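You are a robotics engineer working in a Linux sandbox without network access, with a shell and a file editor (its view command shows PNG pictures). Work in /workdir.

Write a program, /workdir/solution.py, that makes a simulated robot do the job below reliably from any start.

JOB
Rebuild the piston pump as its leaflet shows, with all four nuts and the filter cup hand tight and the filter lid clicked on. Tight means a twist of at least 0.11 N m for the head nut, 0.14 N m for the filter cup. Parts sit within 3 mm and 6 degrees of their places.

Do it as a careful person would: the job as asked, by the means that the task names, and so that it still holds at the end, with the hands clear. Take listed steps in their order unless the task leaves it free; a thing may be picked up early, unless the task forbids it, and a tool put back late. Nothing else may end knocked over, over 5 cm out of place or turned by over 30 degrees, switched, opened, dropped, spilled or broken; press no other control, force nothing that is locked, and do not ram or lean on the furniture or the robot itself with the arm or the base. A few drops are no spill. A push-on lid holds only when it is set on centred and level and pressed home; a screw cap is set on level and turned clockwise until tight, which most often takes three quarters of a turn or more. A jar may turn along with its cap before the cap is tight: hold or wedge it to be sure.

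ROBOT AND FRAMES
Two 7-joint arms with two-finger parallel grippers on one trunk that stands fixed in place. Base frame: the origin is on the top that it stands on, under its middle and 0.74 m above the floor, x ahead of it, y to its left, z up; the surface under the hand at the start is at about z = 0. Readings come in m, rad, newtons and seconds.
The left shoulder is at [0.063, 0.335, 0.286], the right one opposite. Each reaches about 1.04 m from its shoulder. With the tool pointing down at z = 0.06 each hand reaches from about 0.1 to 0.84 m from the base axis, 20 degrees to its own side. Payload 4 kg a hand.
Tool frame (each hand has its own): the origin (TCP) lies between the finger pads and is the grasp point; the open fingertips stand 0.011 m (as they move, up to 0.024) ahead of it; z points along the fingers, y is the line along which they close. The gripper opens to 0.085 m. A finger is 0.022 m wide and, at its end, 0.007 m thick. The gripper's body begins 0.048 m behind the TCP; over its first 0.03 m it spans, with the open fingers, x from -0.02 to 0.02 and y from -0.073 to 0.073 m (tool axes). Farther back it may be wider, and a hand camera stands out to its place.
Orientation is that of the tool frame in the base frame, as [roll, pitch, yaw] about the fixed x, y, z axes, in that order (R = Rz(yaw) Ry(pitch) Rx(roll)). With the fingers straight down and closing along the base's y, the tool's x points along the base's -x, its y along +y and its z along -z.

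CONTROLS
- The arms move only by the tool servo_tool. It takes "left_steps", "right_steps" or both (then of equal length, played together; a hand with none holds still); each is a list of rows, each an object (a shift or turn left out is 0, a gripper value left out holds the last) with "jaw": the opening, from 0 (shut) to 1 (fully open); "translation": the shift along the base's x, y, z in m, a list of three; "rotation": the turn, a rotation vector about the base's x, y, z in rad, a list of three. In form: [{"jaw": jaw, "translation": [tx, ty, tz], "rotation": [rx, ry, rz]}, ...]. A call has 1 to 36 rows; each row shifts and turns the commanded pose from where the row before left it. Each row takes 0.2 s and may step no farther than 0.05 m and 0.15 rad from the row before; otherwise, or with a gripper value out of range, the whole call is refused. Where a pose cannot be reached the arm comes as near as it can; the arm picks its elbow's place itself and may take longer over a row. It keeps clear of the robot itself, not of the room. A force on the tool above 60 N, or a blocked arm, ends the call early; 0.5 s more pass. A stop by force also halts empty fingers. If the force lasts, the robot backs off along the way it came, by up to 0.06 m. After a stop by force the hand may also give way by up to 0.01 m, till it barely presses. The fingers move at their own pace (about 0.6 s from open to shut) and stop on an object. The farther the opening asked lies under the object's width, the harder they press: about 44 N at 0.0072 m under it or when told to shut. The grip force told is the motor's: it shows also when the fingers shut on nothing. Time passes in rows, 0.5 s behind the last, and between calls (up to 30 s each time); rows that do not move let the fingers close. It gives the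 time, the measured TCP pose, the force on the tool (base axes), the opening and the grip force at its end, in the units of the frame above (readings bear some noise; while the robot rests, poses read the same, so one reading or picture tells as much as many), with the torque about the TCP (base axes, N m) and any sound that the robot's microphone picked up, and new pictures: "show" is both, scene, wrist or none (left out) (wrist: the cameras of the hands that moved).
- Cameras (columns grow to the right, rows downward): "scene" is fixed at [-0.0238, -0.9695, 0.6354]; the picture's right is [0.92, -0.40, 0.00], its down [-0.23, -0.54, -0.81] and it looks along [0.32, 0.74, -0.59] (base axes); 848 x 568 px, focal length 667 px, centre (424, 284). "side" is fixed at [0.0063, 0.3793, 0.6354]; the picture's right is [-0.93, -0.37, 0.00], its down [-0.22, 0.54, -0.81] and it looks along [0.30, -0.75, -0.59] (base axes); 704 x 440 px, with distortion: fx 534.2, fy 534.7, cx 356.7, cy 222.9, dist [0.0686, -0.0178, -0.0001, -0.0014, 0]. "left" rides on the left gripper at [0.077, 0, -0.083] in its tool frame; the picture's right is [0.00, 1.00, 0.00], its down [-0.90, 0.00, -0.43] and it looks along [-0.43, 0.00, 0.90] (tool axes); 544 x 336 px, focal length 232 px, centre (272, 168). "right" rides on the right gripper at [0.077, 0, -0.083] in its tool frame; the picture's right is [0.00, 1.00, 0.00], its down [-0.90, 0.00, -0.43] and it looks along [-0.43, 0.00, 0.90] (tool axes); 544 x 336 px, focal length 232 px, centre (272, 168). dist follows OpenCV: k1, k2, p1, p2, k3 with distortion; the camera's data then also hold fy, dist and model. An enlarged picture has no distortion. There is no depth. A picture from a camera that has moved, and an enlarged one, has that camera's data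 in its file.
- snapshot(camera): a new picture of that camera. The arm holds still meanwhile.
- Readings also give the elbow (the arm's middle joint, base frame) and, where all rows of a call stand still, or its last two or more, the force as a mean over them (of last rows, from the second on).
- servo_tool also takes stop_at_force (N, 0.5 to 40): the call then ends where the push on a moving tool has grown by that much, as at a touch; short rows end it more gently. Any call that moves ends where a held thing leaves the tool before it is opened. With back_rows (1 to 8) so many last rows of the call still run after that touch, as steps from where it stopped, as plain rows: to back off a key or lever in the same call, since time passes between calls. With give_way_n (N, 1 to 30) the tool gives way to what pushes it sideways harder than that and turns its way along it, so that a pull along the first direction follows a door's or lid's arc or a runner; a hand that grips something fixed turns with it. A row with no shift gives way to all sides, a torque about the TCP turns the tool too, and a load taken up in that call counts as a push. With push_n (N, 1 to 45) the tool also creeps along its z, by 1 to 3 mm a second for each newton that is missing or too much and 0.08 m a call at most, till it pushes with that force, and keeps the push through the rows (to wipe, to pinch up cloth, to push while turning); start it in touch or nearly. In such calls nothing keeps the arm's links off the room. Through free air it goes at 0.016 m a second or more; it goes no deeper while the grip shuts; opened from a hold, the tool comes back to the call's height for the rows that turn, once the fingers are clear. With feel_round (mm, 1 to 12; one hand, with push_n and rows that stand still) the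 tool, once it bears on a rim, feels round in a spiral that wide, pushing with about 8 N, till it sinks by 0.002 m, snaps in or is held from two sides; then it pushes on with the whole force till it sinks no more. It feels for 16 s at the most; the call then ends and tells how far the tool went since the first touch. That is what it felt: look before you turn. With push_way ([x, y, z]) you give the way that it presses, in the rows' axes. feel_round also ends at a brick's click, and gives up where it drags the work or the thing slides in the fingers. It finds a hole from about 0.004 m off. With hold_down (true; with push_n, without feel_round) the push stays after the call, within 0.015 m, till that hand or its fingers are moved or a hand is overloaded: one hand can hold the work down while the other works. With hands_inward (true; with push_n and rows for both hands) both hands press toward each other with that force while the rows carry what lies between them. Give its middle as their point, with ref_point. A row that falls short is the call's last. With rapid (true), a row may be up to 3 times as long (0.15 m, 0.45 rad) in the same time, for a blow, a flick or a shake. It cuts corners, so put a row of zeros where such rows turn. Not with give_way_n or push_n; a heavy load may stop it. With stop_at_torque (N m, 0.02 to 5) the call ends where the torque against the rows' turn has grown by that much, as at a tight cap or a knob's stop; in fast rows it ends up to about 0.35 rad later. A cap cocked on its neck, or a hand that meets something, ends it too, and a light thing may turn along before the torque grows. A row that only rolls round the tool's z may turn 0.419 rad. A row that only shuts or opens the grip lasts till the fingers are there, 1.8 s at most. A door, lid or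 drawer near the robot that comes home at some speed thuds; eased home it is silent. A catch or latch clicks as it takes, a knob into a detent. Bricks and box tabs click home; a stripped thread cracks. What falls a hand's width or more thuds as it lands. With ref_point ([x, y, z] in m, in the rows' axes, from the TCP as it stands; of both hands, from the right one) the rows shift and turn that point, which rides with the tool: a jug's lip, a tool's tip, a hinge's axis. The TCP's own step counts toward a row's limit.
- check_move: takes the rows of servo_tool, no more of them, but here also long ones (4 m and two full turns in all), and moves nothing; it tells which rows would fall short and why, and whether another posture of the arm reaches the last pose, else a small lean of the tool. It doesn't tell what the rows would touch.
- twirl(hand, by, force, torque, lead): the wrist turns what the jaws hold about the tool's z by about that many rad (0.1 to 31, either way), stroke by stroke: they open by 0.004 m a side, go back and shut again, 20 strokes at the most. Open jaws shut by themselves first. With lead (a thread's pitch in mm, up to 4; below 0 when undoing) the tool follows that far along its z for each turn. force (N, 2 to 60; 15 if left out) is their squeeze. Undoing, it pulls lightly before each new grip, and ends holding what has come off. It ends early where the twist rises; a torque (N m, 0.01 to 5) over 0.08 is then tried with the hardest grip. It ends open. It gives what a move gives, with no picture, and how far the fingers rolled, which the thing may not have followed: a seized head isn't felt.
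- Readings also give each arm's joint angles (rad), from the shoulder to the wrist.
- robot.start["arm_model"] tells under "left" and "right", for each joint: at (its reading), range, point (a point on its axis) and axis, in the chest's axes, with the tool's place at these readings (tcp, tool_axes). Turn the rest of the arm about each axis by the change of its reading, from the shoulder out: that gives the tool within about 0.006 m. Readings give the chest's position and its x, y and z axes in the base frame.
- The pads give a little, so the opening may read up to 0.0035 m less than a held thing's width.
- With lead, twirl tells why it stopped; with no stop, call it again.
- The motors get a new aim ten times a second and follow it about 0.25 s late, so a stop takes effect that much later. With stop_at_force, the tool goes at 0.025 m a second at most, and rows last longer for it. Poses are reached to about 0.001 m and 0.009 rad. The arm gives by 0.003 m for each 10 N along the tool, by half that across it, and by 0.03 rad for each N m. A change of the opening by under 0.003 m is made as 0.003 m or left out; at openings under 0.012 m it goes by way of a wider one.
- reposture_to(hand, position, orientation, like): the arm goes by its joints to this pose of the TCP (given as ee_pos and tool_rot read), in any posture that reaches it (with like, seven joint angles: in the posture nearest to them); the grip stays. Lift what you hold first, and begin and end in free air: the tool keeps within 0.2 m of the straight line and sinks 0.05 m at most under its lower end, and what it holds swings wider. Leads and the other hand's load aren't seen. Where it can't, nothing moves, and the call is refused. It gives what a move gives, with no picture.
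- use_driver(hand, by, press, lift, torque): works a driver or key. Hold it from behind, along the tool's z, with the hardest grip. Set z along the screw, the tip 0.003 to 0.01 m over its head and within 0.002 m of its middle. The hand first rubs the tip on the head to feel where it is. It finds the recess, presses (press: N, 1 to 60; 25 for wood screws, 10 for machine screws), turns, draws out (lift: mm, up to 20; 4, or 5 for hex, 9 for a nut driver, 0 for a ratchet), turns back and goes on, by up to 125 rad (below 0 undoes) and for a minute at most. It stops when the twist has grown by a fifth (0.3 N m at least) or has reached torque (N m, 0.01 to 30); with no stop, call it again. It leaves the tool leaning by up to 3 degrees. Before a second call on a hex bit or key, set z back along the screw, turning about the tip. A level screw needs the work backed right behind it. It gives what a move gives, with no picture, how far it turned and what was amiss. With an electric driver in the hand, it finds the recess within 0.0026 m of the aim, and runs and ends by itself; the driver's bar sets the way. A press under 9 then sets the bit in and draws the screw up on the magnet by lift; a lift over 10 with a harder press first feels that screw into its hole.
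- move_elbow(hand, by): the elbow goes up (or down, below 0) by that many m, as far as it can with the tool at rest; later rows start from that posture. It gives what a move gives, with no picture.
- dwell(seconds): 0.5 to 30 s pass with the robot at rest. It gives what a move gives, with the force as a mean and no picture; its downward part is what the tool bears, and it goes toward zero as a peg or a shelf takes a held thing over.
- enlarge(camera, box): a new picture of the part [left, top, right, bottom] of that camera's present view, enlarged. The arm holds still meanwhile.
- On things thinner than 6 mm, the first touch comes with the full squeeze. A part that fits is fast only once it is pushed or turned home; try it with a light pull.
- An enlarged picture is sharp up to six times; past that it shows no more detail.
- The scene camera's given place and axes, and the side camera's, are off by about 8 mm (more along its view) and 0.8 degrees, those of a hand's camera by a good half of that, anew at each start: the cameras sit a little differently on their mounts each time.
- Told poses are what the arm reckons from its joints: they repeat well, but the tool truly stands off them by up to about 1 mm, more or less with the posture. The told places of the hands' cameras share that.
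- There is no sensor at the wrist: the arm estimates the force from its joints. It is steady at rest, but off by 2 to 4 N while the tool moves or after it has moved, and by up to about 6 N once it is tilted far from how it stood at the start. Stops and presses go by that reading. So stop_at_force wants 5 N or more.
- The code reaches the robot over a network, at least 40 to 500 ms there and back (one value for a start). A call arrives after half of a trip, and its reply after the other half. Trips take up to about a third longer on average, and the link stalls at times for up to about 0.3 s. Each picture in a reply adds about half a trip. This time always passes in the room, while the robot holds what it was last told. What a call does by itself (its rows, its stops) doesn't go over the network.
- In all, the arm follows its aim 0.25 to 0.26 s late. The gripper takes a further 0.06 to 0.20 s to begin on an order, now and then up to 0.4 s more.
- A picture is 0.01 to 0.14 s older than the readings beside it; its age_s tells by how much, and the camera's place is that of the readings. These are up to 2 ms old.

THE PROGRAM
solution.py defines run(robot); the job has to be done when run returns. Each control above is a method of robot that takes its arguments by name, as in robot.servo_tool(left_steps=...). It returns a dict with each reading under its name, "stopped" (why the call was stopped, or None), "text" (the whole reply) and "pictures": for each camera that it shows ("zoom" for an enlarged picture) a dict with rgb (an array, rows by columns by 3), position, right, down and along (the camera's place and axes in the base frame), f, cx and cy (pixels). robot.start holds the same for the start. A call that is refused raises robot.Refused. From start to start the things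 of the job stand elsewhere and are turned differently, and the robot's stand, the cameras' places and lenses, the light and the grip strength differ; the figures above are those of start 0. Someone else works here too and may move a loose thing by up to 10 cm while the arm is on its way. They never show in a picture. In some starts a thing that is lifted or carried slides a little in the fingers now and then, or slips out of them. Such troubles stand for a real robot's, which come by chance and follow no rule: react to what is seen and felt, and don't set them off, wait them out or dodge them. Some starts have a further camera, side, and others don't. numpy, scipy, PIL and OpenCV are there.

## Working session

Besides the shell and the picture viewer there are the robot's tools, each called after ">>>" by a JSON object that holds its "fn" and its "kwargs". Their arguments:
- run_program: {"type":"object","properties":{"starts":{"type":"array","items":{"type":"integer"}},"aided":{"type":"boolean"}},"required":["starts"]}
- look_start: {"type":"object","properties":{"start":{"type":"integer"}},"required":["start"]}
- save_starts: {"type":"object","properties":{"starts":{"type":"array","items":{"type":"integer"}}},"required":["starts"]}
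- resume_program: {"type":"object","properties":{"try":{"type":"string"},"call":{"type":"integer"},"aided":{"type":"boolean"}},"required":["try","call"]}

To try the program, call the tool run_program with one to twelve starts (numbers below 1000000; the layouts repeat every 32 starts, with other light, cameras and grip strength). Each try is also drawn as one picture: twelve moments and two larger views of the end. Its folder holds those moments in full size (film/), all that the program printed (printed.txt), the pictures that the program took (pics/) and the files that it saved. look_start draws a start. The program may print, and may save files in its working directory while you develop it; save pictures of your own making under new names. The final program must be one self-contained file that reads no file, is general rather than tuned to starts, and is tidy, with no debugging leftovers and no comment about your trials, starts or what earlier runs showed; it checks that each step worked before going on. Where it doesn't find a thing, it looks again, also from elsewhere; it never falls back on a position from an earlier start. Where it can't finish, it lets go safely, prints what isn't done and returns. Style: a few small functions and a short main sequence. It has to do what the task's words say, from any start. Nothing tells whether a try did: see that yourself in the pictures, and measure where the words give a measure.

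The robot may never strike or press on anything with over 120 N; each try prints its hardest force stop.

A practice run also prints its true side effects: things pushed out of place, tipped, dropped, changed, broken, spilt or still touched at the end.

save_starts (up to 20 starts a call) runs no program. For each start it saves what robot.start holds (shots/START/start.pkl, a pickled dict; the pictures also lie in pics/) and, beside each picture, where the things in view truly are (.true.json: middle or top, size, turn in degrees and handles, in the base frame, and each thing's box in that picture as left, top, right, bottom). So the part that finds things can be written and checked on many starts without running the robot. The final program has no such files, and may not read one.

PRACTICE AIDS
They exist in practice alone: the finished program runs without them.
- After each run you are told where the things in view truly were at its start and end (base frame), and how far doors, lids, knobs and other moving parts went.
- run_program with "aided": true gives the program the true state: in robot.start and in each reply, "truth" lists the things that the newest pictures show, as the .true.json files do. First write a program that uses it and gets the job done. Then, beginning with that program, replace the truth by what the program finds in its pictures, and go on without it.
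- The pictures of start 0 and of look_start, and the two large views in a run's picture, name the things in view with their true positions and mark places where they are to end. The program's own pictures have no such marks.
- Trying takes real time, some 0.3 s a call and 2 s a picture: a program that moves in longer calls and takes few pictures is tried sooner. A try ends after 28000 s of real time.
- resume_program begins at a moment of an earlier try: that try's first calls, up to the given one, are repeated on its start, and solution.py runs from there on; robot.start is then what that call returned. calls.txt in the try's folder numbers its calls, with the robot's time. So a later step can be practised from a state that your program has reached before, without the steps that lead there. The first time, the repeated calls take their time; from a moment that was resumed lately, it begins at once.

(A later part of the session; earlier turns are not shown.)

```bash
cd /workdir; sed -n 1,420p src/f_job.py
```

```text
# ---------------------------------------------------------------- the bench

# Polar stations (wrist distance, bearing, lean) from which the hand camera sees the whole bench.
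SURVEY = [(290, -1.55, 0), (300, -0.9, 0), (370, -0.72, 0.33), (370, -0.2, 0.3), (300, -0.25, 0), (300, 0.4, 0),
          (363, 0.33, 0.33), (345, 0.8, 0.47), (389, 1.28, 0.3), (300, 1.05, 0), (270, 1.72, 0)]
WIDE = (136, 32, 408, 200)
HOVER = 60


class Bench:
    """What the robot knows of the pump and the things round it, and how the hand moves among them."""

    def __init__(self, arm):
        self.arm, self.pump, self.things, self.surveys = arm, Thing(CRANKCASE, None), [], 0
        self.load = self.taken = None        # the thing in the fingers, and how it sat there at first (tool frame)
        self.fixed, self.calibrated, self.fell_at = [POLE], False, None
        self.wanted, self.missed = list(PARTS), []      # missed: things that were not there on a closer look

    def survey(self, sought=None):
        """Looks the whole bench over, each time from other places than the last."""
        for _ in range(4):
            turn, height = ((0, 400), (-0.22, 370), (0.2, 385))[self.surveys % 3]
            self.surveys += 1
            views = self.sweep(turn, height)
            if not self.find_pump(views):
                continue
            views += self.look_round(self.pump.middle if self.fell_at is None else self.fell_at)
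            if self.calibrated or self.calibrate(views):
                return self.take_stock(views, sought)
        raise Trouble("the crankcase was not found")

    def take_stock(self, views, sought):
        leaflet, self.fell_at = find_leaflet(views, self.pump.where), None
        for view in views:
            view.screens += leaflet + [self.pump, POLE]
        parts = [part for part in find(views, self.wanted) if self.pump.distance([part.middle]) > 0]
        self.things = leaflet + parts + find(views, [NUT_BLOCK]) + find(views, [PISTON_BLOCK])
        if sought in BULKY and not any(part.kind is sought and part.score > 0.6 for part in parts):
            known = [thing for thing in self.obstacles() if thing.score > 0.55 and thing.kind in PARTS and
                     thing.kind is not sought]
            self.things += find_tumbled(views, sought, known + leaflet + [POLE])

    def sweep(self, turn, height):
        arm, views = self.arm, []
        arm.swing(arm.raised(arm.station(), height))
        arm.grip(OPEN)
        arm.relax()
        for radius, way, lean in SURVEY[::1 if arm.station()[1] < 0 else -1]:
            arm.swing((radius, min(way + turn, 1.72), height, 0, lean))
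            views.append(arm.picture(WIDE))
        return views

    def find_pump(self, views):
        found = [thing for view in views for thing in find([view], [self.pump.kind]) if thing.score > 0.35]
        if found:
            best = max(found, key=lambda thing: thing.score)
            turn = 0 if self.pump.where is None else round(wrap(self.pump.yaw - best.yaw) / np.pi) * np.pi
            self.pump.where = moved(best.where, turn=turn * UP)
        return bool(found)

    def look_round(self, spot):
        """Views of this spot from three sides, or from as near to it as the hand can get."""
        views = []
        for side, height in ((2.0, 250), (0, 205), (-2.0, 250)):
            yaw = bearing(spot - self.arm.shoulder) + side
            options = [(np.hypot(x, y), OPEN, hand_pose((spot[0] + x, spot[1] + y, height), yaw))
                       for x in range(-150, 151, 50) for y in range(-150, 151, 50)]
            with contextlib.suppress(Trouble):
                self.travel(choose(self, options, least=15))
            views.append(self.arm.picture((136, 52, 408, 220)))
        return views

    def calibrate(self, views):
        """Finds how the camera sits on the hand, from views of the crankcase all round and one of the fingers."""
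        arm, pump = self.arm, self.pump
        arm.grip(15)
        sides = finger_sides(arm.width)
        own = arm.close_up(apply(arm.tool, np.vstack(sides.corners)), 14)
        own.screens = []
        showing = [view for view in views if view.shows(pump.where[None, :3, 3])[0]]
        mount, where = fit_mount(showing, pump.kind.shape, pump.where, own, sides)
        checks = [(view, pump.kind.shape, where) for view in views[-3:]] + [(own, sides, own.tool)]
        self.calibrated = all(edge_equations(*check, 2)[3] > 0.3 for check in checks)
        if self.calibrated:
            arm.mount, pump.where = mount, where
            for view in views:
                view.camera = view.told @ mount
        return self.calibrated

    def best(self, kind):
        """The likeliest thing of this kind. Those far from the pump may belong to another kit, small ones above all."""
        def rank(thing):
            beyond = max(norm(thing.middle[:2] - self.pump.middle[:2]) - 335, 0)
            return (thing.score - beyond / 600 - (kind in (NUT, VALVE)) * min(beyond / 60, 0.25)
                    - 0.1 * sum(other.kind is kind and other.covers(thing) for other in self.missed))
        found = [thing for thing in self.things if thing.kind is kind and rank(thing) > 0.28
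                 and norm((thing.middle - self.arm.shoulder)[:2]) > 80]
        return max(found, key=rank, default=None)

    def obstacles(self):
        return self.things + self.fixed + [self.pump, Thing(PULLEY, self.pump.where)]

    def gaps(self, points, but=None):
        """How far the points keep from the bench's top and from each thing near them."""
        low, high = points.min(0), points.max(0)
        things = [thing for thing in self.obstacles() if thing.score > 0.45
                  and norm(np.clip(thing.middle, low, high) - thing.middle) < thing.kind.shape.radius + 25
                  and not (but and thing.kind in PARTS and thing.covers(but))]
        return np.array([low[2]] + [thing.distance(points) for thing in things])

    def route(self, goal, opening):
        """Polar stations that lead over everything in the way to above the pose. The hand rolls without lean."""
        arm = self.arm
        points = hand_points(round(max(arm.width, opening or 0)))
        if self.load:
            points = np.r_[points, self.load.corners]
        ends = [arm.station(), arm.polar(goal)]
        if abs(ends[1][3] - ends[0][3]) > 1.5:
            ends[1:1] = [end * (1, 1, 1, 1, 0) for end in ends]
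        for height in range(int(self.pump.kind.shape.top + points[:, 2].max()) + 18, 400, 30):
            stations = [arm.raised(end, height) for end in ends]
            if all(self.gaps(apply(tool, points)).min() > 15 for tool in arm.arc(stations)):
                break
        return stations

    def travel(self, goal, opening=None):
        """Moves to above the pose, and comes down to it feeling for what isn't known."""
        arm = self.arm
        arm.relax()
        stations = self.route(goal, opening)
        arrived = arm.swing(*stations, opening=opening)
        if arrived and arm.relax():
            arrived = arm.swing(stations[-1])
        if arrived and stations[-1][2] > goal[2, 3] + 5:
            arrived = arm.swing(arm.polar(goal), stop_at_force=14)
        self.check_load()
        if not arrived or norm((goal - arm.tool)[:3, 3]) > 12:
            raise Trouble("the hand's way was blocked")

    def check_load(self):
        if self.load and not self.arm.holds(self.load.width(np.eye(4)), 9):
            name, self.load, self.fell_at = self.load.kind.name, None, self.arm.tool[:3, 3]
            raise Trouble(f"the {name} left the fingers")

    def release(self):
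        self.load = None
        self.arm.grip(self.arm.width + 9)

    def measure_load(self):
        """Looks how the load sits in the fingers, in which it may have slid and turned. Gives the tool's pose."""
        self.check_load()
        load, shape = self.load, self.load.kind.shape
        view = self.arm.close_up(apply(self.arm.tool, load.corners), 8)
        view.screens.append(self.pump)
        last, held = view.tool @ load.where, view.tool @ self.taken
        where, load.score = refine([view], shape, search(view, shape, [last], 5), FREE, held=held)
        if load.score < 0.55:
            slid = [moved(held, -drop * UP, turn * view.tool[:3, 1])
                    for drop in np.arange(0, 18, 2) for turn in (0, -0.1, 0.1, -0.22, 0.22)]
            other, score = refine([view], shape, search(view, shape, slid, 2), FREE, held=held)
            if score > load.score + 0.03:
                where, load.score = other, score
        if load.score > 0.33:
            load.where = inv(view.tool) @ where
        return view.tool

    def measure_pump(self, *screens):
        """Fits the pump's pose from close by and gives the view. Where it has been moved, finds it again."""
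        arm, pump = self.arm, self.pump
        top = pump.kind.shape.top
        view = arm.close_up(apply(pump.where, [(*corner, z) for corner in DECK for z in (top - 84, top + 10)]), 10)
        view.screens += screens
        where, score = refine([view], pump.kind.shape, search(view, pump.kind.shape, [pump.where], 6), FLAT)
        view.screens = view.screens[:1]
        if score > 0.4:
            pump.where = where
            return view
        arm.swing(arm.raised(arm.station(), 340))
        if not self.find_pump([arm.picture((70, 0, 474, 250))]):
            self.survey()


# ---------------------------------------------------------------- picking up

def with_tips_at(tips, thing):
    return tips @ pose(-fingertip(thing.width(tips)) * UP)


def kept_above(tips, thing, down, margin):
    """The fingertips' pose, drawn back so that they keep off what the thing stands on, or will, with that side down."""
    reach = np.abs(down @ tips[:3, :2]) @ (11.25, thing.width(tips) / 2 + 13)
    return moved(tips, -max(tips[:3, 3] @ down + reach + margin - (thing.corners @ down).max(), 0) * down)


def spins(kind):
    """The turns about its axis at which a thing can be gripped, each with a cost."""
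    return [(spin, 12 * (kind is NUT) * abs(np.sin(3 * spin)))
            for spin in np.arange(0, 6.2, LYING if kind.period == np.pi else np.pi / 12)]


def upright_grasps(thing):
    """Tool poses with the fingers on both sides of the thing. A leaning finger holds with its lower corner."""
    leans = (0.12, -0.12, 0.22, -0.22, 0.3, -0.3, 0.38, -0.38, 0.46, 0.54, 0.62, 0.7)
    holds = [(0, 0), (0, 6), (0, -6)] + [(lean, np.clip(20 * lean, -6, 6)) for lean in leans]
    for (spin, cost), (lean, across) in itertools.product(spins(thing.kind), holds):
        tips = thing.where @ hand_pose((thing.kind.tips + 5 * abs(np.sin(lean))) * UP, spin, lean)
        yield with_tips_at(kept_above(tips @ pose((across, 0, 0)), thing, -UP, 0.6), thing), cost + abs(across) / 2


def righting_grasps(thing):
    """Tool poses for a fallen thing. Fingers that lean over it can turn it by up to a quarter; others only move it."""
    kind, middle = thing.kind, thing.middle
    straights = [thing.where @ hand_pose(kind.shape.middle, spin) for spin, _ in spins(kind)]
    slope = min(abs(straight[2, 1]) for straight in straights)
    for straight, lean, rise in itertools.product(straights, (1.1, 1, 0.7, 0.35, 0), (-6, -2, 15)):
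        if abs(straight[2, 1]) > slope + 0.15 or thing.corners[:, 2].max() < middle[2] + rise + 5:
            continue
        tilt = wrap(lean_of(straight) - 0.3) + 0.3
        turn = tilt if tilt < 1.85 else tilt - LYING
        turn *= -0.72 < lean - turn < 0.72
        tips = moved(straight @ pose(turn=(0, lean - tilt, 0)), rise * UP + 5 * np.sin(lean) * heading(yaw_of(straight)))
        down = tips[:3, :3] @ (-np.sin(lean - turn), 0, np.cos(lean - turn))
        tips = kept_above(tips, thing, down, kind.tips + 6 if kind is PISTON and turn else 1)
        cost = 6 + rise + 40 * abs(straight[2, 1]) + (25 * abs(lean - turn) if turn else 100)
        yield with_tips_at(kept_above(tips, thing, -UP, 1.2), thing), cost


def grasps(thing):
    """The tool poses in which the thing can be gripped, each with a cost."""
    return righting_grasps(thing) if thing.tilt > 0.45 else upright_grasps(thing)


def choose(bench, options, but=None, least=1.2):
    """Of these options (cost, opening, tool poses), the first pose of the easiest one that keeps clear of other things."""
    arm, roll = bench.arm, bench.arm.station()[3]

    def crowding(opening, tool):
        floor, *gaps = bench.gaps(apply(tool, hand_points(round(opening))), but)
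        if floor < 0.5 or min(gaps, default=least) < least:
            return np.inf
        return min((np.maximum(14 - np.array(gaps), 0) ** 2).sum() / 12, 30) + 30 * max(1 - min(gaps, default=1), 0)

    def cheapest(entries, count):
        return sorted((entry for entry in entries if entry[0] < np.inf), key=lambda entry: entry[0])[:count]

    options = cheapest(((cost + sum(map(arm.strain, tools)) + abs(arm.polar(tools[0])[3] - roll), opening, tools)
                        for cost, opening, *tools in options), 320)
    for _, tools in cheapest(((cost + sum(crowding(opening, tool) for tool in tools), tools)
                              for cost, opening, tools in options), 30):
        if all(arm.reaches(arm.polar(tool)) for tool in tools):
            return tools[0]
    raise Trouble("the hand finds no way to the place")


def recognise(bench, thing):
    """Makes sure of a thing from close by. Gives the tool's pose."""
    view, kind = bench.arm.close_up(thing.corners, 13), thing.kind
    view.screens.append(bench.pump)
    seen = identify([view], kind, thing.middle, thing.yaw, 10, kind.tilts) if thing.foot < 20 else replace(thing)
    where, seen.score = refine([view], kind.shape, seen.where)
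    seen.score *= norm((where - seen.where)[:3, 3]) < 6
    if kind in BULKY and (seen.score < 0.62 or thing.tilt > 0.1):
        seen = max(seen, tumbled([view], thing, 12), key=lambda one: one.score + 0.05 * (one is seen))
    if seen.score < 0.42:
        bench.things.remove(thing)
        bench.missed.append(thing)
        raise Trouble(f"the {kind.name} is not where it was seen")
    thing.where = seen.where
    return view.tool


def as_gripped(thing, tool):
    """The thing's pose in the tool frame, once the fingers have centred it and turned it square to them."""
    held = inv(tool) @ thing.where
    spin = bearing(held[1]) - np.pi / 2
    held = held @ pose(turn=(wrap(4 * spin) / 4 if thing.kind.period == np.pi else spin) * UP)
    return moved(held, (0, -apply(held, thing.kind.shape.middle)[1], 0))


def pick(bench, thing):
    """Hovers over the thing and takes it. Where a finger meets something, it tries another way round."""
    arm, kind, blocked, above = bench.arm, thing.kind, [], None

    def option(tool, cost=0):
        width = thing.width(tool)
        cost += 15 * (width > 70) + sum(15 * (tool[:3, 1] @ way) ** 4 for way in blocked)
        return cost if width < OPEN - 3 else np.inf, min(width + 12, OPEN), tool

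    for _ in range(8):
        tool = choose(bench, itertools.starmap(option, grasps(thing)), thing, least=-3)
        width, opening = thing.width(tool), option(tool)[1]
        if above is None or norm(turn_between(above, tool)) > 0.6:
            bench.travel(moved(tool, HOVER * UP), opening)
            above = recognise(bench, thing)
            continue
        arm.glide(moved(tool, 25 * UP), above)
        if arm.shift(-25 * UP, step=5, stop_at_force=8) or arm.tool[2, 3] < tool[2, 3] + 1.5:
            arm.grip(width - 12)
            if arm.holds(width):
                bench.taken = as_gripped(thing, arm.tool)
                bench.load = Thing(kind, bench.taken)
                bench.things.remove(thing)
                if kind is PLATE and 8 < thing.foot < 20:
                    bench.fixed.append(Thing(PLATE_REST, PLATE_REST.resting(thing.middle * (1, 1, 0), thing.yaw)))
                arm.shift(40 * UP, step=15)
                return bench.check_load()
            arm.grip(opening)
        arm.shift(HOVER * UP)
        above, blocked = None, blocked + [tool[:3, 1]]
    raise Trouble(f"the {kind.name} could not be gripped")


def free_spots(bench, room):
    """The places round the pump that have most room, each with a cost for what it lacks of this much."""
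    things = [thing for thing in bench.obstacles() if thing.score > 0.35]
    grid = bench.pump.where[:3, 3] + list(itertools.product(range(-200, 161, 40), range(-260, 261, 40), [0]))
    found = [(max(room - min(thing.distance([at + 5 * UP]) for thing in things), 0), at)
             for at in grid if 260 < norm((at - bench.arm.shoulder)[:2]) < 600]
    return sorted(found, key=lambda spot: spot[0])[:24]


def ways_to_lay(bench):
    """Options for putting the load on a free spot: upright if the grip allows, else so that it can be righted next."""
    load, opening = bench.load, bench.arm.width + 9
    upright = np.arctan2(load.where[0, 2], -load.where[2, 2])
    for tilt in np.array([0, 1, -1, 2]) * LYING:
        if not -0.75 < wrap(upright + tilt) < 1.2 or (load.kind is PISTON and not tilt):
            continue
        tool = hand_pose((0, 0, 0), 0, wrap(upright + tilt))
        regrip = inv(tool) @ min(grasps(Thing(load.kind, tool @ load.where)), key=lambda grasp: grasp[1])[0]
        for (cost, at), yaw in itertools.product(free_spots(bench, load.kind.shape.radius + 40), np.arange(12) * np.pi / 6):
            tool = hand_pose((0, 0, 0), yaw, wrap(upright + tilt))
            laid = Thing(load.kind, tool @ load.where)
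            tool = moved(tool, at - (*laid.middle[:2], laid.foot))
            if tilt:
                yield cost / 2, opening, tool, tool @ regrip
            else:
                yield cost / 2, opening, tool


def set_down(bench):
    """Puts the load on the bench, so that it can be gripped anew."""
    arm, load = bench.arm, bench.load
    bench.measure_load()
    bench.travel(moved(choose(bench, ways_to_lay(bench)), 25 * UP))
    laid = Thing(load.kind, bench.measure_load() @ load.where)
    arm.shift(-(laid.foot + 3) * UP, step=2, stop_at_force=9)
    bench.check_load()
    bench.things.append(Thing(load.kind, arm.tool @ load.where))
    bench.release()
    arm.shift(HOVER * UP, step=10)


# ---------------------------------------------------------------- putting together

FIRST_ROLL, STROKE = 2.6, 5 * np.pi / 3       # after such a stroke back, the fingers meet a nut's flats again


@dataclass
class Step:
    kind: Kind
    seat: tuple             # where the part's foot ends, in the pump's frame
    entry: float            # the foot's height where it first meets the pump
    release: float          # and where the fingers let go
    fasten: object = None
    put_in: bool = False
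    turn: float = 0         # how the part is turned on its seat


def placing_pose(bench, step, height, turn=None):
    """The tool pose that puts the load's foot over its seat at this height."""
    seat = pose((*step.seat[:2], height), (step.turn if turn is None else turn) * UP)
    return bench.pump.where @ seat @ inv(bench.load.where)


def ways_to_place(bench, step):
    """Options for putting the load in. A part that has just been righted is stood up and looked at first."""
    for quarter in range(0, 4, 2 if step.release < 120 else 1):
        tool = placing_pose(bench, step, step.release, quarter * np.pi / 2)
        if (-0.7 if step.kind is PISTON else -0.42) < lean_of(tool) < 0.8:
            yield 20 * (quarter % 2), bench.arm.width + 9, tool


def fetch(bench, step):
    """Gets the step's part into the fingers, in a grip with which it can be put in."""
    for _ in range(7):
        if not bench.load:
            if not bench.best(step.kind):
                raise Trouble(f"no {step.kind.name} was found")
            pick(bench, bench.best(step.kind))
        try:
            tool = choose(bench, ways_to_place(bench, step))
            step.turn = round(bearing((inv(bench.pump.where) @ tool @ bench.load.where)[:, 0]) / LYING) * LYING
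            return
        except Trouble:
            set_down(bench)
    raise Trouble(f"the {step.kind.name} cannot be held so that it goes in")


def bring(bench, step):
    """Carries the load to the pump and lines it up just over its place."""
    arm, clear = bench.arm, max(bench.pump.kind.shape.top + 16, step.entry + 10)
    for _ in range(4):
        above = placing_pose(bench, step, clear)
        bench.travel(moved(above, -50 * heading(yaw_of(above))))
        tool = bench.measure_load()
        if bench.load.score < 0.33:
            raise Trouble(f"the {step.kind.name} was not recognised in the fingers")
        if bench.measure_pump(Thing(step.kind, tool @ bench.load.where)):
            break
    else:
        raise Trouble("the pump was not recognised")
    above = placing_pose(bench, step, clear)
    arm.glide(above, tool)
    arm.glide(placing_pose(bench, step, step.entry + 4), above, stop_at_force=10)
    line_up(bench, step, step.entry + 4)


def line_up(bench, step, height):
    """Corrects the hand's pose until the load is seen straight over its seat."""
```

```bash
cd /workdir; sed -n 421,900p src/f_job.py; cat dev/wrap.py; cat build.py
```

```text
    for _ in range(4):
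        tool = bench.measure_load()
        goal = placing_pose(bench, step, height)
        shift, turn = (goal - tool)[:3, 3], turn_between(tool, goal)
        if norm(shift[:2]) < 0.45 and norm(turn) * step.kind.shape.radius < 0.6:
            return
        bench.arm.shift(0.8 * shift, 0.8 * turn)


def lower(bench, step):
    """Lowers the load into its place. Where it catches, it feels round for the way or lines up anew."""
    arm, overrun = bench.arm, 0 if step.kind in (PISTON, FILTER) else 3

    def to_go():
        bench.check_load()
        return (inv(bench.pump.where) @ arm.tool @ bench.load.where)[:3, 3] - (*step.seat[:2], step.release)

    for attempt in range(5):
        free = arm.shift(-min(to_go()[2] + overrun, 8) * UP, step=1, stop_at_force=7)
        if free and to_go()[2] > 4:
            free = arm.shift((3 - to_go()[2]) * UP, step=5, stop_at_force=12)
        if free and to_go()[2] + overrun > 1:
            arm.shift(-(to_go()[2] + overrun) * UP, step=1, stop_at_force=7)
        bench.measure_load()
        gap, guided = to_go()[2], step.entry - step.release - 6        # from there on it slides home by itself
        if gap < max(2, min(guided, 8 + 12 * attempt)) and norm(to_go()[:2]) < 3:
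            return
        if max(guided, 2) < gap < guided + 7.5 and attempt % 2:
            arm.play([{}, {}], push_n=9, feel_round=3, push_way=[0, 0, -1])
        else:
            arm.shift(5 * UP)
            line_up(bench, step, to_go()[2] + step.release)
    raise Trouble(f"the {step.kind.name} does not go into its place")


def seen_on_pump(bench, step):
    """Draws the hand back and gives the part as it is seen over its seat, or None."""
    arm, kind, shape = bench.arm, step.kind, CROWN if step.kind is PISTON else step.kind.shape
    for turn in (0, 0.9, -0.9):
        seat = bench.pump.where @ pose(step.seat)
        goal = hand_pose(apply(seat, (0, 0, max(step.entry - step.seat[2], 10) + 75)), yaw_of(arm.tool) + turn)
        if turn or abs(lean_of(arm.tool)) > 0.15 or norm((goal - arm.tool)[:2, 3]) > 30:
            bench.travel(choose(bench, [(0, arm.width, moved(goal, turn=k * UP)) for k in (0, 2, -2)]))
        else:
            arm.shift(max(goal[2, 3] - arm.tool[2, 3], 0) * UP)
        view = bench.measure_pump(Thing(kind, seat))
        if view:
            view.screens += [] if kind is PISTON else [bench.pump]
            guesses = [bench.pump.where @ pose((*step.seat[:2], height), spin * UP)
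                       for height in np.arange(step.seat[2], step.entry + 3, 1.5)
                       for spin in np.arange(6 if kind is NUT else 1) * np.pi / 18]
            where, score = refine([view], shape, search(view, shape, guesses, 1), reaches=(3, 2, 2))
            if score > 0.3 and norm(apply(inv(bench.pump.where), where[:3, 3])[:2] - step.seat[:2]) < 2.5:
                return Thing(kind, where)


def stroke(arm, kind, pitch, free):
    """Turns the gripped part clockwise as far as the wrist goes: the free turn in one go, then bit by bit.

    Tells whether it is tight. The cup then stops the turn again and again; a nut's corners pry the fingers apart.
    """
    narrowest, stops = arm.width, 0
    options = {} if kind is NUT else {"stop_at_torque": 0.35}
    while (room := arm.station()[3] - (FIRST_ROLL - STROKE)) > 0.15:
        turn = min(room, max(free, np.pi / 6))
        stops = 0 if arm.shift(-turn * pitch * (free > 0) * UP, -turn * UP, swing=0.21, **options) else stops + 1
        free -= room - (arm.station()[3] - (FIRST_ROLL - STROKE))
        narrowest = min(narrowest, arm.width)
        if stops == 3 or (kind is NUT and arm.width > narrowest + 0.95):
            return True
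    return False


def screw_down(bench, step, part):
    """Screws the part down, stroke by stroke, until it is tight."""
    arm, kind, size = bench.arm, step.kind, part.width(part.where)
    pitch, tips = (1 / (2 * np.pi), 9) if kind is NUT else (1.5 / (2 * np.pi), 15)      # pitch per rad
    foot = np.clip(part.foot + 1.5, step.seat[2], step.release)
    free = (foot - step.seat[2]) / pitch - 1.2
    radius, way = arm.polar(hand_pose(part.middle, 0))[:2]
    roll = FIRST_ROLL - (way + FIRST_ROLL - part.yaw) % (kind.period or 0.01)
    station = np.array([radius, way, foot + tips + fingertip(size), roll, 0])
    arm.swing(arm.raised(station, arm.tool[2, 3]), opening=size + 12)
    arm.swing(station, stop_at_force=12)
    for _ in range(int(free / STROKE) + 5):
        arm.grip(size - 12)
        if not arm.holds(size):
            arm.grip(size + 12)
            raise Trouble(f"the {kind.name} could not be gripped for turning")
        tight = stroke(arm, kind, pitch, free)
        arm.grip(size + 12)
        if tight:
            return
        arm.shift(0 * UP, STROKE * UP, swing=0.21)
        free, roll = free - (roll - FIRST_ROLL + STROKE), FIRST_ROLL
    raise Trouble(f"the {kind.name} does not get tight")


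def press_home(bench, step, part):
    """Presses on the lid's middle with the shut fingertips until it has clicked."""
    arm = bench.arm
    top = apply(part.where, (0, 0, 18))
    bench.travel(hand_pose(top + (fingertip(0) + 12) * UP, yaw_of(arm.tool)), 0)
    for force in (32, 40):
        arm.shift(-30 * UP, step=1.6, stop_at_force=force)
        arm.shift(15 * UP, step=5)
        if "snap" in arm.heard:
            return
    raise Trouble("the lid did not click")


STEPS = ([Step(CYLINDER, (0, 0, 50), 134, 50), Step(PISTON, (0, 0, 24), 55, 47), Step(PLATE, (0, 0, 94), 134, 94)]
         + [Step(VALVE, (*pocket, 98), 102, 98) for pocket in POCKETS] + [Step(HEAD, (0, 0, 102), 134, 102)]
         + [Step(NUT, (*stud, 122), 134, 128, screw_down) for stud in STUDS]
         + [Step(CUP, (0, 0, 128), 137, 133, screw_down), Step(FILTER, (0, 0, 139), 158, 141.5),
            Step(LID, (0, 0, 153), 158, 154, press_home)])


def install(bench, step):
    """Puts the step's part in, unless it is there already, fastens it and checks that it sits in its place."""
    def height_of(part):
        if not part:
            step.put_in = False
            raise Trouble(f"the {step.kind.name} is not seen on the pump")
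        return part.where[2, 3] - bench.pump.where[2, 3]

    if not step.put_in:
        fetch(bench, step)
        bring(bench, step)
        bench.arm.heard = ""
        lower(bench, step)
        bench.release()
        step.put_in = True
    part = seen_on_pump(bench, step)
    if height_of(part) > (step.release if step.fasten else step.seat[2]) + 3.3:
        step.put_in = False
        bench.things.append(part)
        pick(bench, part)
        raise Trouble(f"the {step.kind.name} caught on its way down")
    if step.fasten:
        step.fasten(bench, step, part)
        part = seen_on_pump(bench, step)
        if height_of(part) > step.seat[2] + 3.3:
            raise Trouble(f"the {step.kind.name} is not down on its seat")
    bench.pump.add(Thing(step.kind, bench.pump.where @ pose(step.seat, (part.yaw - bench.pump.yaw) * (step.kind is NUT) * UP)))
    bench.wanted.remove(step.kind)


def persevere(bench, step):
    """Does the step. After trouble it looks the bench over and tries again, in the end with a new grip."""
    for attempt in range(7):
        try:
            if attempt > 1 and bench.load:
                set_down(bench)
            if attempt and not bench.load and not step.put_in:
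                bench.survey(step.kind)
            return install(bench, step)
        except (Trouble, bench.arm.robot.Refused) as trouble:
            print(f"Trouble: {trouble}.")
    raise Trouble(f"the {step.kind.name} could not be fitted")


def park(arm):
    """Swings the idle arm out of the way."""
    here = arm.raised(arm.station(), 390) - (40, 0, 0, 0, 0)
    arm.swing(here, (400, 0.9, 400, here[3], 0))


def run(robot):
    bench, steps = Bench(Arm(robot, "right")), list(STEPS)
    try:
        park(Arm(robot, "left"))
        bench.survey()
        while steps:
            persevere(bench, steps[0])
            steps.pop(0)
    except (Trouble, robot.Refused) as trouble:
        print(f"Stopped: {trouble}. Not done: {', '.join(step.kind.name for step in steps)}.")
        if bench.load:
            with contextlib.suppress(Trouble, robot.Refused):
                set_down(bench)
    bench.arm.swing(bench.arm.raised(bench.arm.station(), 320))


# ================= development wrapper
import pickle, time, traceback, os
np.set_printoptions(suppress=True, precision=2, linewidth=220)
LOGF = open('log.txt', 'w'); SHOTS = []; NV = [0]; SPY = [None]
def log(*a): LOGF.write(' '.join(str(x) for x in a) + '\n'); LOGF.flush()
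def print(*a): log('PRINT', *a)
class Spy:
    def __init__(s, r): s.r = r; s.start = r.start; s.Refused = r.Refused; s.n = 0; s.truth = []
    def __getattr__(s, n):
        def f(**k):
            s.n += 1
            if time.time() - T0 > LIMIT: raise TimeoutError('real time limit')
            try: r = getattr(s.r, n)(**k)
            except s.Refused as e: log('REFUSED', n, e); raise
            if n == 'enlarge':
                s.truth = r.get('truth', []); SHOTS.append(dict(r['pictures']['zoom'], truth=s.truth))
            elif n == 'check_move':
                if 'fall short' in r['text']: log('  #%d' % s.n, 'check', r['text'][:300].replace('\n', ' | '))
            elif 'clock' in r:
                o = {a: b for a, b in k.items() if 'steps' not in a}
                extra = [l for l in r['text'].split('\n') if not l.startswith(('left', 'right_', 'chest', 'clock', 'right joints', 'truth'))]
                log('  #%d' % s.n, r['clock'], n[:5], len(k.get('right_steps', [])), o or '', np.array(r['right_ee_pos']) * 1e3, 'F', r['right_wrist_force'], 'Mz', r['right_moment'][2], 'w', '%.1f' % (r['right_gripper_width'] * 1e3), r['right_grasp_force'], '|q', np.array(r['right_joint angles']), 'el', r['right_elbow'][2], '|', *extra)
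            return r
        return f
def show(v, shape, where, name):
    im = v.rgb.astype(np.uint8).copy()
    for p in v.edges(shape, where)[1]: cv2.circle(im, tuple((p * 16).round().astype(int).tolist()), 10, (0, 255, 0), -1, cv2.LINE_AA, 4)
    NV[0] += 1; cv2.putText(im, '%d %s' % (NV[0], name), (4, 14), 0, 0.5, (255, 255, 0)); cv2.imwrite('v%03d.jpg' % NV[0], im[..., ::-1]); return NV[0]
def desc(w): return '%s yaw %.1f tilt %s' % (w[:3, 3], np.degrees(bearing(w[:, 0])), np.degrees(w[:2, 2]))
_refine = refine; LASTS = [0]
def refine(views, shape, where, freedom=LEVEL, reaches=(6, 4, 3, 2, 2), held=None):
    w, s = _refine(views, shape, where, freedom, reaches, held)
    caller = __import__('sys')._getframe(1); who = caller.f_code.co_name
    if who in ('seen_on_pump', 'measure_pump', 'measure_load', 'recognise'):
        n = show(views[0], shape, w, who + ' %.2f' % s)
        log(' fit', n, who, desc(w), 'score %.2f' % s, '' if held is None else 'off %s' % (apply(w, shape.middle) - apply(held, shape.middle)))
    return w, s
_identify = identify
def identify(views, kind, at, yaw, reach, tilts):
    t = _identify(views, kind, at, yaw, reach, tilts)
    if __import__('sys')._getframe(1).f_code.co_name != 'find':
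        log(' fit', 'hover', kind.name, desc(t.where), 'moved', t.middle - at, 'score %.2f' % t.score, 'SIDE %d' % (t.tilt / LYING), ['%.2f' % _identify(views, kind, at, yaw, reach, [k]).score for k in tilts if len(tilts) > 1])
    return t
_tumbled = tumbled
def tumbled(views, near, reach):
    t = _tumbled(views, near, reach); n = show(views[0], t.kind.shape, t.where, 'tumbled %.2f' % t.score) if len(views) == 1 else ''
    log(' fit', n, 'tumbled', t.kind.name, t.middle, 'tilt %.2f foot %.1f score %.2f' % (t.tilt, t.foot, t.score)); return t
_fit_mount = fit_mount
def fit_mount(views, shape, where, own, sides):
    m, w = _fit_mount(views, shape, where, own, sides); f, s = _refine([own], sides, own.tool, LEVEL)
    log(' calib', (inv(own.tool) @ f)[:3, 3], '%.2f' % s, show(own, sides, own.tool, 'fingers'), ['%.2f' % edge_equations(v, shape, w, 2)[3] for v in views]); return m, w
_survey = Bench.survey
def survey(self, sought=None):
    a = len(SHOTS); log('SURVEY'); _survey(self, sought)
    pickle.dump(dict(shots=SHOTS[a:], mount=self.arm.mount), open('survey%d.pkl' % self.surveys, 'wb'))
    log(' mount', self.arm.mount[:3, 3], turn_between(np.eye(4), self.arm.mount) * 1e3, 'pump', desc(self.pump.where))
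    for k in [*dict.fromkeys(self.wanted), NUT_BLOCK, PISTON_BLOCK, LEAFLET]:
        log(' found', k.name, *['%.2f@%.0f,%.0f,%.0f%s' % (t.score, *t.middle, '(%.1f)' % t.tilt if t.tilt else '') for t in self.things if t.kind is k and (t.score > 0.4 or k is LEAFLET)])
Bench.survey = survey
KK = {k.name: k for k in PARTS + [NUT_BLOCK, PISTON_BLOCK, LEAFLET]}
_persevere = persevere
def persevere(bench, step):
    i = [s is step for s in STEPS].index(True); sh = bench.pump.kind.shape
    log('STEP', i, step.kind.name, 'call', SPY[0].n, 'real %.0f' % (time.time() - T0)); del SHOTS[:]
    pickle.dump(dict(step=i, mount=bench.arm.mount, shoulder=bench.arm.shoulder, lens=bench.arm.lens, pump=(sh.solids, sh.marks, bench.pump.where), things=[(t.kind.name, t.where, t.score) for t in bench.things], surveys=bench.surveys), open('state%d.pkl' % i, 'wb'))
    try: return _persevere(bench, step)
    finally:
        if KEEP: pickle.dump(SHOTS, open('shots%d.pkl' % i, 'wb'))
if NOSCREW:
    for _s in [s for s in STEPS if s.kind is NUT][NOSCREW - 1:]: _s.fasten, _s.seat = None, (*_s.seat[:2], 128)
_run = run; T0 = time.time()
def run(robot):
    SPY[0] = robot = Spy(robot)
    try:
        if not RESUME: return _run(robot)
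        S = pickle.loads(RESUME); arm = Arm.__new__(Arm); arm.heard = ''; arm.robot, arm.side, arm.mount, arm.shoulder, arm.lens = robot, 'right', S['mount'], S['shoulder'], S['lens']
        arm.call('dwell', seconds=0.5); bench = Bench(arm); bench.calibrated, bench.surveys, bench.wanted = True, S['surveys'], PARTS[S['step']:]
        bench.pump = Thing(replace(CRANKCASE, shape=Shape(*S['pump'][:2])), S['pump'][2]); bench.things = [Thing(KK[n], w, s) for n, w, s in S['things'] if n in KK]
        if 'experiment' in globals(): return experiment(bench, S['step'])
        for step in STEPS[S['step']:LAST]: persevere(bench, step)
    except Exception: log('CRASH', traceback.format_exc())
    finally: log('END real %.0f' % (time.time() - T0))
"""build.py [final] [last=N] [resume=path] [extra=file] [keep=1]"""
import sys,glob
o=dict(a.split('=') if '=' in a else (a,1) for a in sys.argv[1:])
s=''.join(open(f).read() for f in sorted(glob.glob('/workdir/src/[a-z]_*.py')))
if 'final' not in o:
    s+='\nRESUME=%r\nLAST=%s\nKEEP=%s\nNOSCREW=%s\nLIMIT=%s\n'%(open(o['resume'],'rb').read() if 'resume' in o else None,o.get('last'),o.get('keep',0),o.get('noscrew',0),o.get('limit',3000))
    if 'last' in o and 'resume' not in o: s+='del STEPS[LAST:]\n'
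    s+=open('/workdir/dev/wrap.py').read()
    if 'extra' in o: s+=open(o['extra']).read()
compile(s,'solution.py','exec'); open('/workdir/solution.py','w').write(s); print(len(s.split('\n')),'lines')
```

```bash
cd /workdir; cat src/a_geom.py src/b_parts.py
```

```text
"""Rebuilds the piston pump with the right arm and its hand camera.

Lengths are in mm, angles in rad and poses are 4 x 4 matrices in the base frame.
"""
import contextlib
import functools
import itertools
from dataclasses import dataclass, replace

import cv2
import numpy as np
from scipy import ndimage
from scipy.spatial.transform import Rotation

# ---------------------------------------------------------------- geometry

UP = np.array([0.0, 0.0, 1.0])
inv, norm = np.linalg.inv, np.linalg.norm


def pose(at=(0, 0, 0), turn=(0, 0, 0)):
    matrix = np.eye(4)
    matrix[:3, :3], matrix[:3, 3] = cv2.Rodrigues(np.array(turn, float))[0], at
    return matrix


def apply(matrix, points):
    return np.asarray(points) @ matrix[:3, :3].T + matrix[:3, 3]


def moved(matrix, shift=(0, 0, 0), turn=(0, 0, 0)):
    """The pose turned about its own origin and shifted, both in base axes."""
    return pose(matrix[:3, 3] + shift, turn) @ pose(-matrix[:3, 3]) @ matrix


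def turn_between(a, b):
    return Rotation.from_matrix(b[:3, :3] @ a[:3, :3].T).as_rotvec()


def wrap(angle):
    return (angle + np.pi) % (2 * np.pi) - np.pi


def heading(angle):
    return np.array([np.cos(angle), np.sin(angle), 0.0])


def bearing(vector):
    return np.arctan2(vector[1], vector[0])


def disc(width, x=0, y=0, sides=32):
    angles = np.arange(sides) * 2 * np.pi / sides
    return np.c_[x + width / 2 * np.cos(angles), y + width / 2 * np.sin(angles)]


def slab(length, width, cut=0, x=0, y=0):
    """A rectangle with its corners cut."""
    a, b = length / 2, width / 2
    half = [(a, b - cut), (a - cut, b), (cut - a, b), (-a, b - cut)] if cut else [(a, b), (-a, b)]
    return np.r_[half, -np.array(half)] + (x, y)


class Shape:
    """Convex upright prisms (outline, bottom, top), and outlines (outline, height, facing) on their faces."""

    def __init__(self, solids, marks=()):
        self.solids, self.marks = list(solids), list(marks)
        self.corners = [np.array([(*p, z) for p in outline for z in ends]) for outline, *ends in solids]
        self.top = max(top for _, _, top in solids)
        bulks = [np.ptp(corners, axis=0).prod() for corners in self.corners]
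        self.middle = np.average([corners.mean(0) for corners in self.corners], 0, bulks)
        self.radius = norm(np.vstack(self.corners) - self.middle, axis=1).max()
        self.planes, rows = [], []

        def edge(a, b, face, other, limb=False):
            count = max(1, round(norm(b - a) / (0.35 + self.radius / 22)))
            for t in (np.arange(count) + 0.5) / count:
                rows.append(np.r_[a + t * (b - a), (b - a) / norm(b - a), face, other, limb])

        for outline, bottom, top in solids:
            flat = np.c_[outline, np.zeros(len(outline))]
            ahead = np.roll(flat, -1, 0)
            sides = np.cross(ahead - flat, UP) / norm(ahead - flat, axis=1)[:, None]
            self.planes.append((np.r_[sides, [UP, -UP]], np.r_[(sides * flat).sum(1), top, -bottom]))
            for a, b, side, before in zip(flat, ahead, sides, np.roll(sides, 1, 0)):
                edge(a + top * UP, b + top * UP, UP, side)
                edge(a + bottom * UP, b + bottom * UP, -UP, side)
                edge(a + bottom * UP, a + top * UP, side, before, len(outline) > 8)
        for outline, height, facing in marks:
            flat = np.c_[outline, np.full(len(outline), height)]
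            for a, b in zip(flat, np.roll(flat, -1, 0)):
                edge(a, b, facing * UP, facing * UP)
        self.edges = np.array(rows)

    def hides(self, points, eye):
        """Which points lie behind the shape, seen from the eye (all in the shape's frame)."""
        hidden = np.zeros(len(points), bool)
        for normals, offsets in self.planes:
            start, rate = points @ normals.T - offsets + 0.1, (eye - points) @ normals.T + 1e-9
            enter = np.where(rate < 0, -start / rate, 0).max(1)
            hidden |= np.maximum(enter, 0) < np.where(rate > 0, -start / rate, 1).min(1)
        return hidden

    def distance(self, points):
        """About how far the nearest of the points is from the shape (below 0 inside it)."""
        return min((points @ normals.T - offsets).max(1).min() for normals, offsets in self.planes)

    def visible_edges(self, eye):
        """Points on the edges that the eye sees, and the edges' directions there."""
        points, along, face, other, limb = np.split(self.edges, [3, 6, 9, 12], axis=1)
        front, other_front = ((eye - points) * face).sum(1) > 0, ((eye - points) * other).sum(1) > 0
        seen = np.where(limb[:, 0] > 0, front != other_front, front | other_front)
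        seen[seen] = ~self.hides(points[seen], eye)
        return points[seen], along[seen]


# ---------------------------------------------------------------- the things on the bench

# Sets of weights on a pixel's log colour, taken relative to the bench's. Each gives about 1 for that paint.
GREY, RED, BRASS = [(-2.6, 0, 2.6)], [(1, -2, 1)], [(-3, 6, -3)]
COPPER, BROWN = [(3.5, -2.3, -1.2), (1.5, 4.5, -6)], [(10, -20, 10), (20, -20, 0)]
UPRIGHT, LYING, UPSIDE_DOWN = ANY_SIDE = 0, np.pi / 2, np.pi
FLAT_SIDES = UPRIGHT, UPSIDE_DOWN


@dataclass(eq=False)
class Kind:
    name: str
    shape: Shape
    paint: list
    period: float = 0     # the turn about its axis after which it looks the same; 0 for round ones
    tips: float = 0       # how high on it the fingertips end
    tilts: tuple = (UPRIGHT,)

    def resting(self, at, yaw, tilt=UPRIGHT, spin=0):
        """The pose in which it lies with its middle over this point of a level surface."""
        turned = pose(turn=yaw * UP) @ pose(turn=(tilt, 0, 0)) @ pose(turn=spin * UP)
        offset = np.r_[apply(turned, self.shape.middle)[:2], apply(turned, np.vstack(self.shape.corners))[:, 2].min()]
        return pose(at - offset) @ turned


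@dataclass(eq=False)
class Thing:
    kind: Kind
    where: np.ndarray
    score: float = 1.0

    @property
    def middle(self):
        return apply(self.where, self.kind.shape.middle)

    @property
    def corners(self):
        return apply(self.where, np.vstack(self.kind.shape.corners))

    @property
    def yaw(self):
        return bearing(self.where[:, 0])

    @property
    def foot(self):
        return self.corners[:, 2].min()

    @property
    def tilt(self):
        return np.arccos(np.clip(self.where[2, 2], -1, 1))

    def width(self, tool):
        """How wide its main body is between the fingers of a hand in this pose."""
        return np.ptp(apply(self.where, self.kind.shape.corners[0]) @ tool[:3, 1])

    def distance(self, points):
        return self.kind.shape.distance(apply(inv(self.where), points))

    def covers(self, other):
        """Whether the two stand in one place."""
        return self.distance([(*other.middle[:2], z) for z in (5, 15, other.middle[2])]) < 3

    def add(self, part):
        """Takes a part that now sits on this thing into its shape."""
        on = inv(self.where) @ part.where
        own, new = self.kind.shape, part.kind.shape
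        solids = [(outline @ on[:2, :2].T + on[:2, 3], low + on[2, 3], top + on[2, 3]) for outline, low, top in new.solids]
        marks = [(outline @ on[:2, :2].T + on[:2, 3], height + on[2, 3], facing) for outline, height, facing in new.marks]
        self.kind = replace(self.kind, shape=Shape(own.solids + solids, own.marks + marks))


STUDS = [(30, 19), (-30, -19), (30, -19), (-30, 19)]
POCKETS = [(11.5, 0), (-11.5, 0)]
DECK = slab(78, 56, 4)


def stud_holes(*heights):
    return [(disc(7.1, *stud, 16), z, 1 if z else -1) for stud in STUDS for z in heights]


CRANKCASE = Kind("crankcase", Shape(
    [(slab(132, 108, 8), 0, 12), (slab(96, 76, 10), 12, 50)] + [(disc(5.7, *stud, 10), 50, 133.3) for stud in STUDS],
    [(disc(30), 50, 1)]), RED, np.pi)
CYLINDER = Kind("finned cylinder", Shape(
    [(DECK, 0, 44)], stud_holes(0, 44) + [(disc(39), 44, 1), (disc(39), 0, -1)]), GREY, np.pi, 24)
PISTON = Kind("piston", Shape(
    [(disc(37.7), 40.2, 61.6), (disc(36.5), 61.3, 65.9), (disc(37.8), 56.4, 57.6), (disc(37.8), 60.4, 61.6),
     (disc(8.7, sides=12), 0, 38), (disc(12, sides=12), 2.8, 9)], [(disc(35.8), 38, -1)]), GREY, 0, 50, (UPRIGHT, LYING))
CROWN = Shape([(disc(36.9), 65.6, 65.8)])       # all that shows of the piston in its bore
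PLATE = Kind("valve plate", Shape(
    [(DECK, 0, 8)], stud_holes(0, 8) + [(disc(16.2, *at, 20), 8, 1) for at in POCKETS]), BRASS, np.pi, 1.5, FLAT_SIDES)
VALVE = Kind("disc valve", Shape(
    [(disc(15), 0.9, 14.2), (disc(12.6), 0, 0.9), (disc(6.1, sides=12), 15, 16.6)], [(disc(13.2), 15, 1)]),
    COPPER, 0, 6, ANY_SIDE)
HEAD = Kind("cylinder head", Shape(
    [(DECK, 0, 20), (disc(20, sides=16), 20, 26), (disc(11.5, sides=12), 26, 34.5)],
    stud_holes(0, 20)), GREY, np.pi, 4)
NUT = Kind("head nut", Shape(
    [(disc(14.8, sides=6), 1.7, 16), (disc(15, sides=18), 0.2, 1.7)],
    [(disc(6.6, sides=16), 16, 1), (disc(6.6, sides=16), 0.2, -1)]), GREY, np.pi / 3, 6, ANY_SIDE)
CUP = Kind("filter cup", Shape(
    [(disc(50), 0, 30)], [(disc(44), 30, 1), (disc(12, sides=16), 0, -1)]), GREY, 0, 12, ANY_SIDE)
FILTER = Kind("pleated filter", Shape(
    [(disc(42), 23.9, 25.7), (disc(42), 0.3, 2.1), (disc(40.2), 2.1, 23.9)],
    [(disc(22.9), 25.7, 1), (disc(22.9), 0.3, -1)]), COPPER, 0, 17, (UPRIGHT, LYING))
LID = Kind("filter lid", Shape(
    [(disc(57), 0, 14.5)], [(disc(22), 18, 1)] * 3 + [(disc(51), 0, -1)]),       # its white spot tells its top
    GREY, 0, 3, FLAT_SIDES)
PARTS = [CYLINDER, PISTON, PLATE, VALVE, VALVE, HEAD, NUT, NUT, NUT, NUT, CUP, FILTER, LID]
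BULKY = [CYLINDER, PLATE, HEAD, CUP, FILTER, LID]

NUT_BLOCK = Kind("nut block", Shape([(slab(150, 104), 0, 11)]), BROWN, np.pi)
PISTON_BLOCK = Kind("piston block", Shape([(slab(60, 60), 0, 31)], [(disc(14, sides=16), 31, 1)]), BROWN, np.pi / 2)
PLATE_REST = Kind("plate rest", Shape([(slab(90, 39), 0, 11.5)]), BROWN, np.pi)
LEAFLET = Kind("leaflet", Shape(
    [(slab(24, 420, x=12), 0, 16)] + [(slab(193 - x, 420, x=(193 + x) / 2), 0, 1.37 * (x + 12)) for x in range(12, 190, 24)]),
    GREY, 2 * np.pi)
PULLEY = Kind("pulley", Shape([(slab(56, 14, y=y), 3, 59) for y in (63, -63)]), GREY)      # on either side
POLE = Thing(Kind("camera pole", Shape(
    [(disc(104), 0, 95), (slab(150, 64), 60, 115), (slab(100, 56, x=-30), 115, 280)]), GREY), np.eye(4))
```

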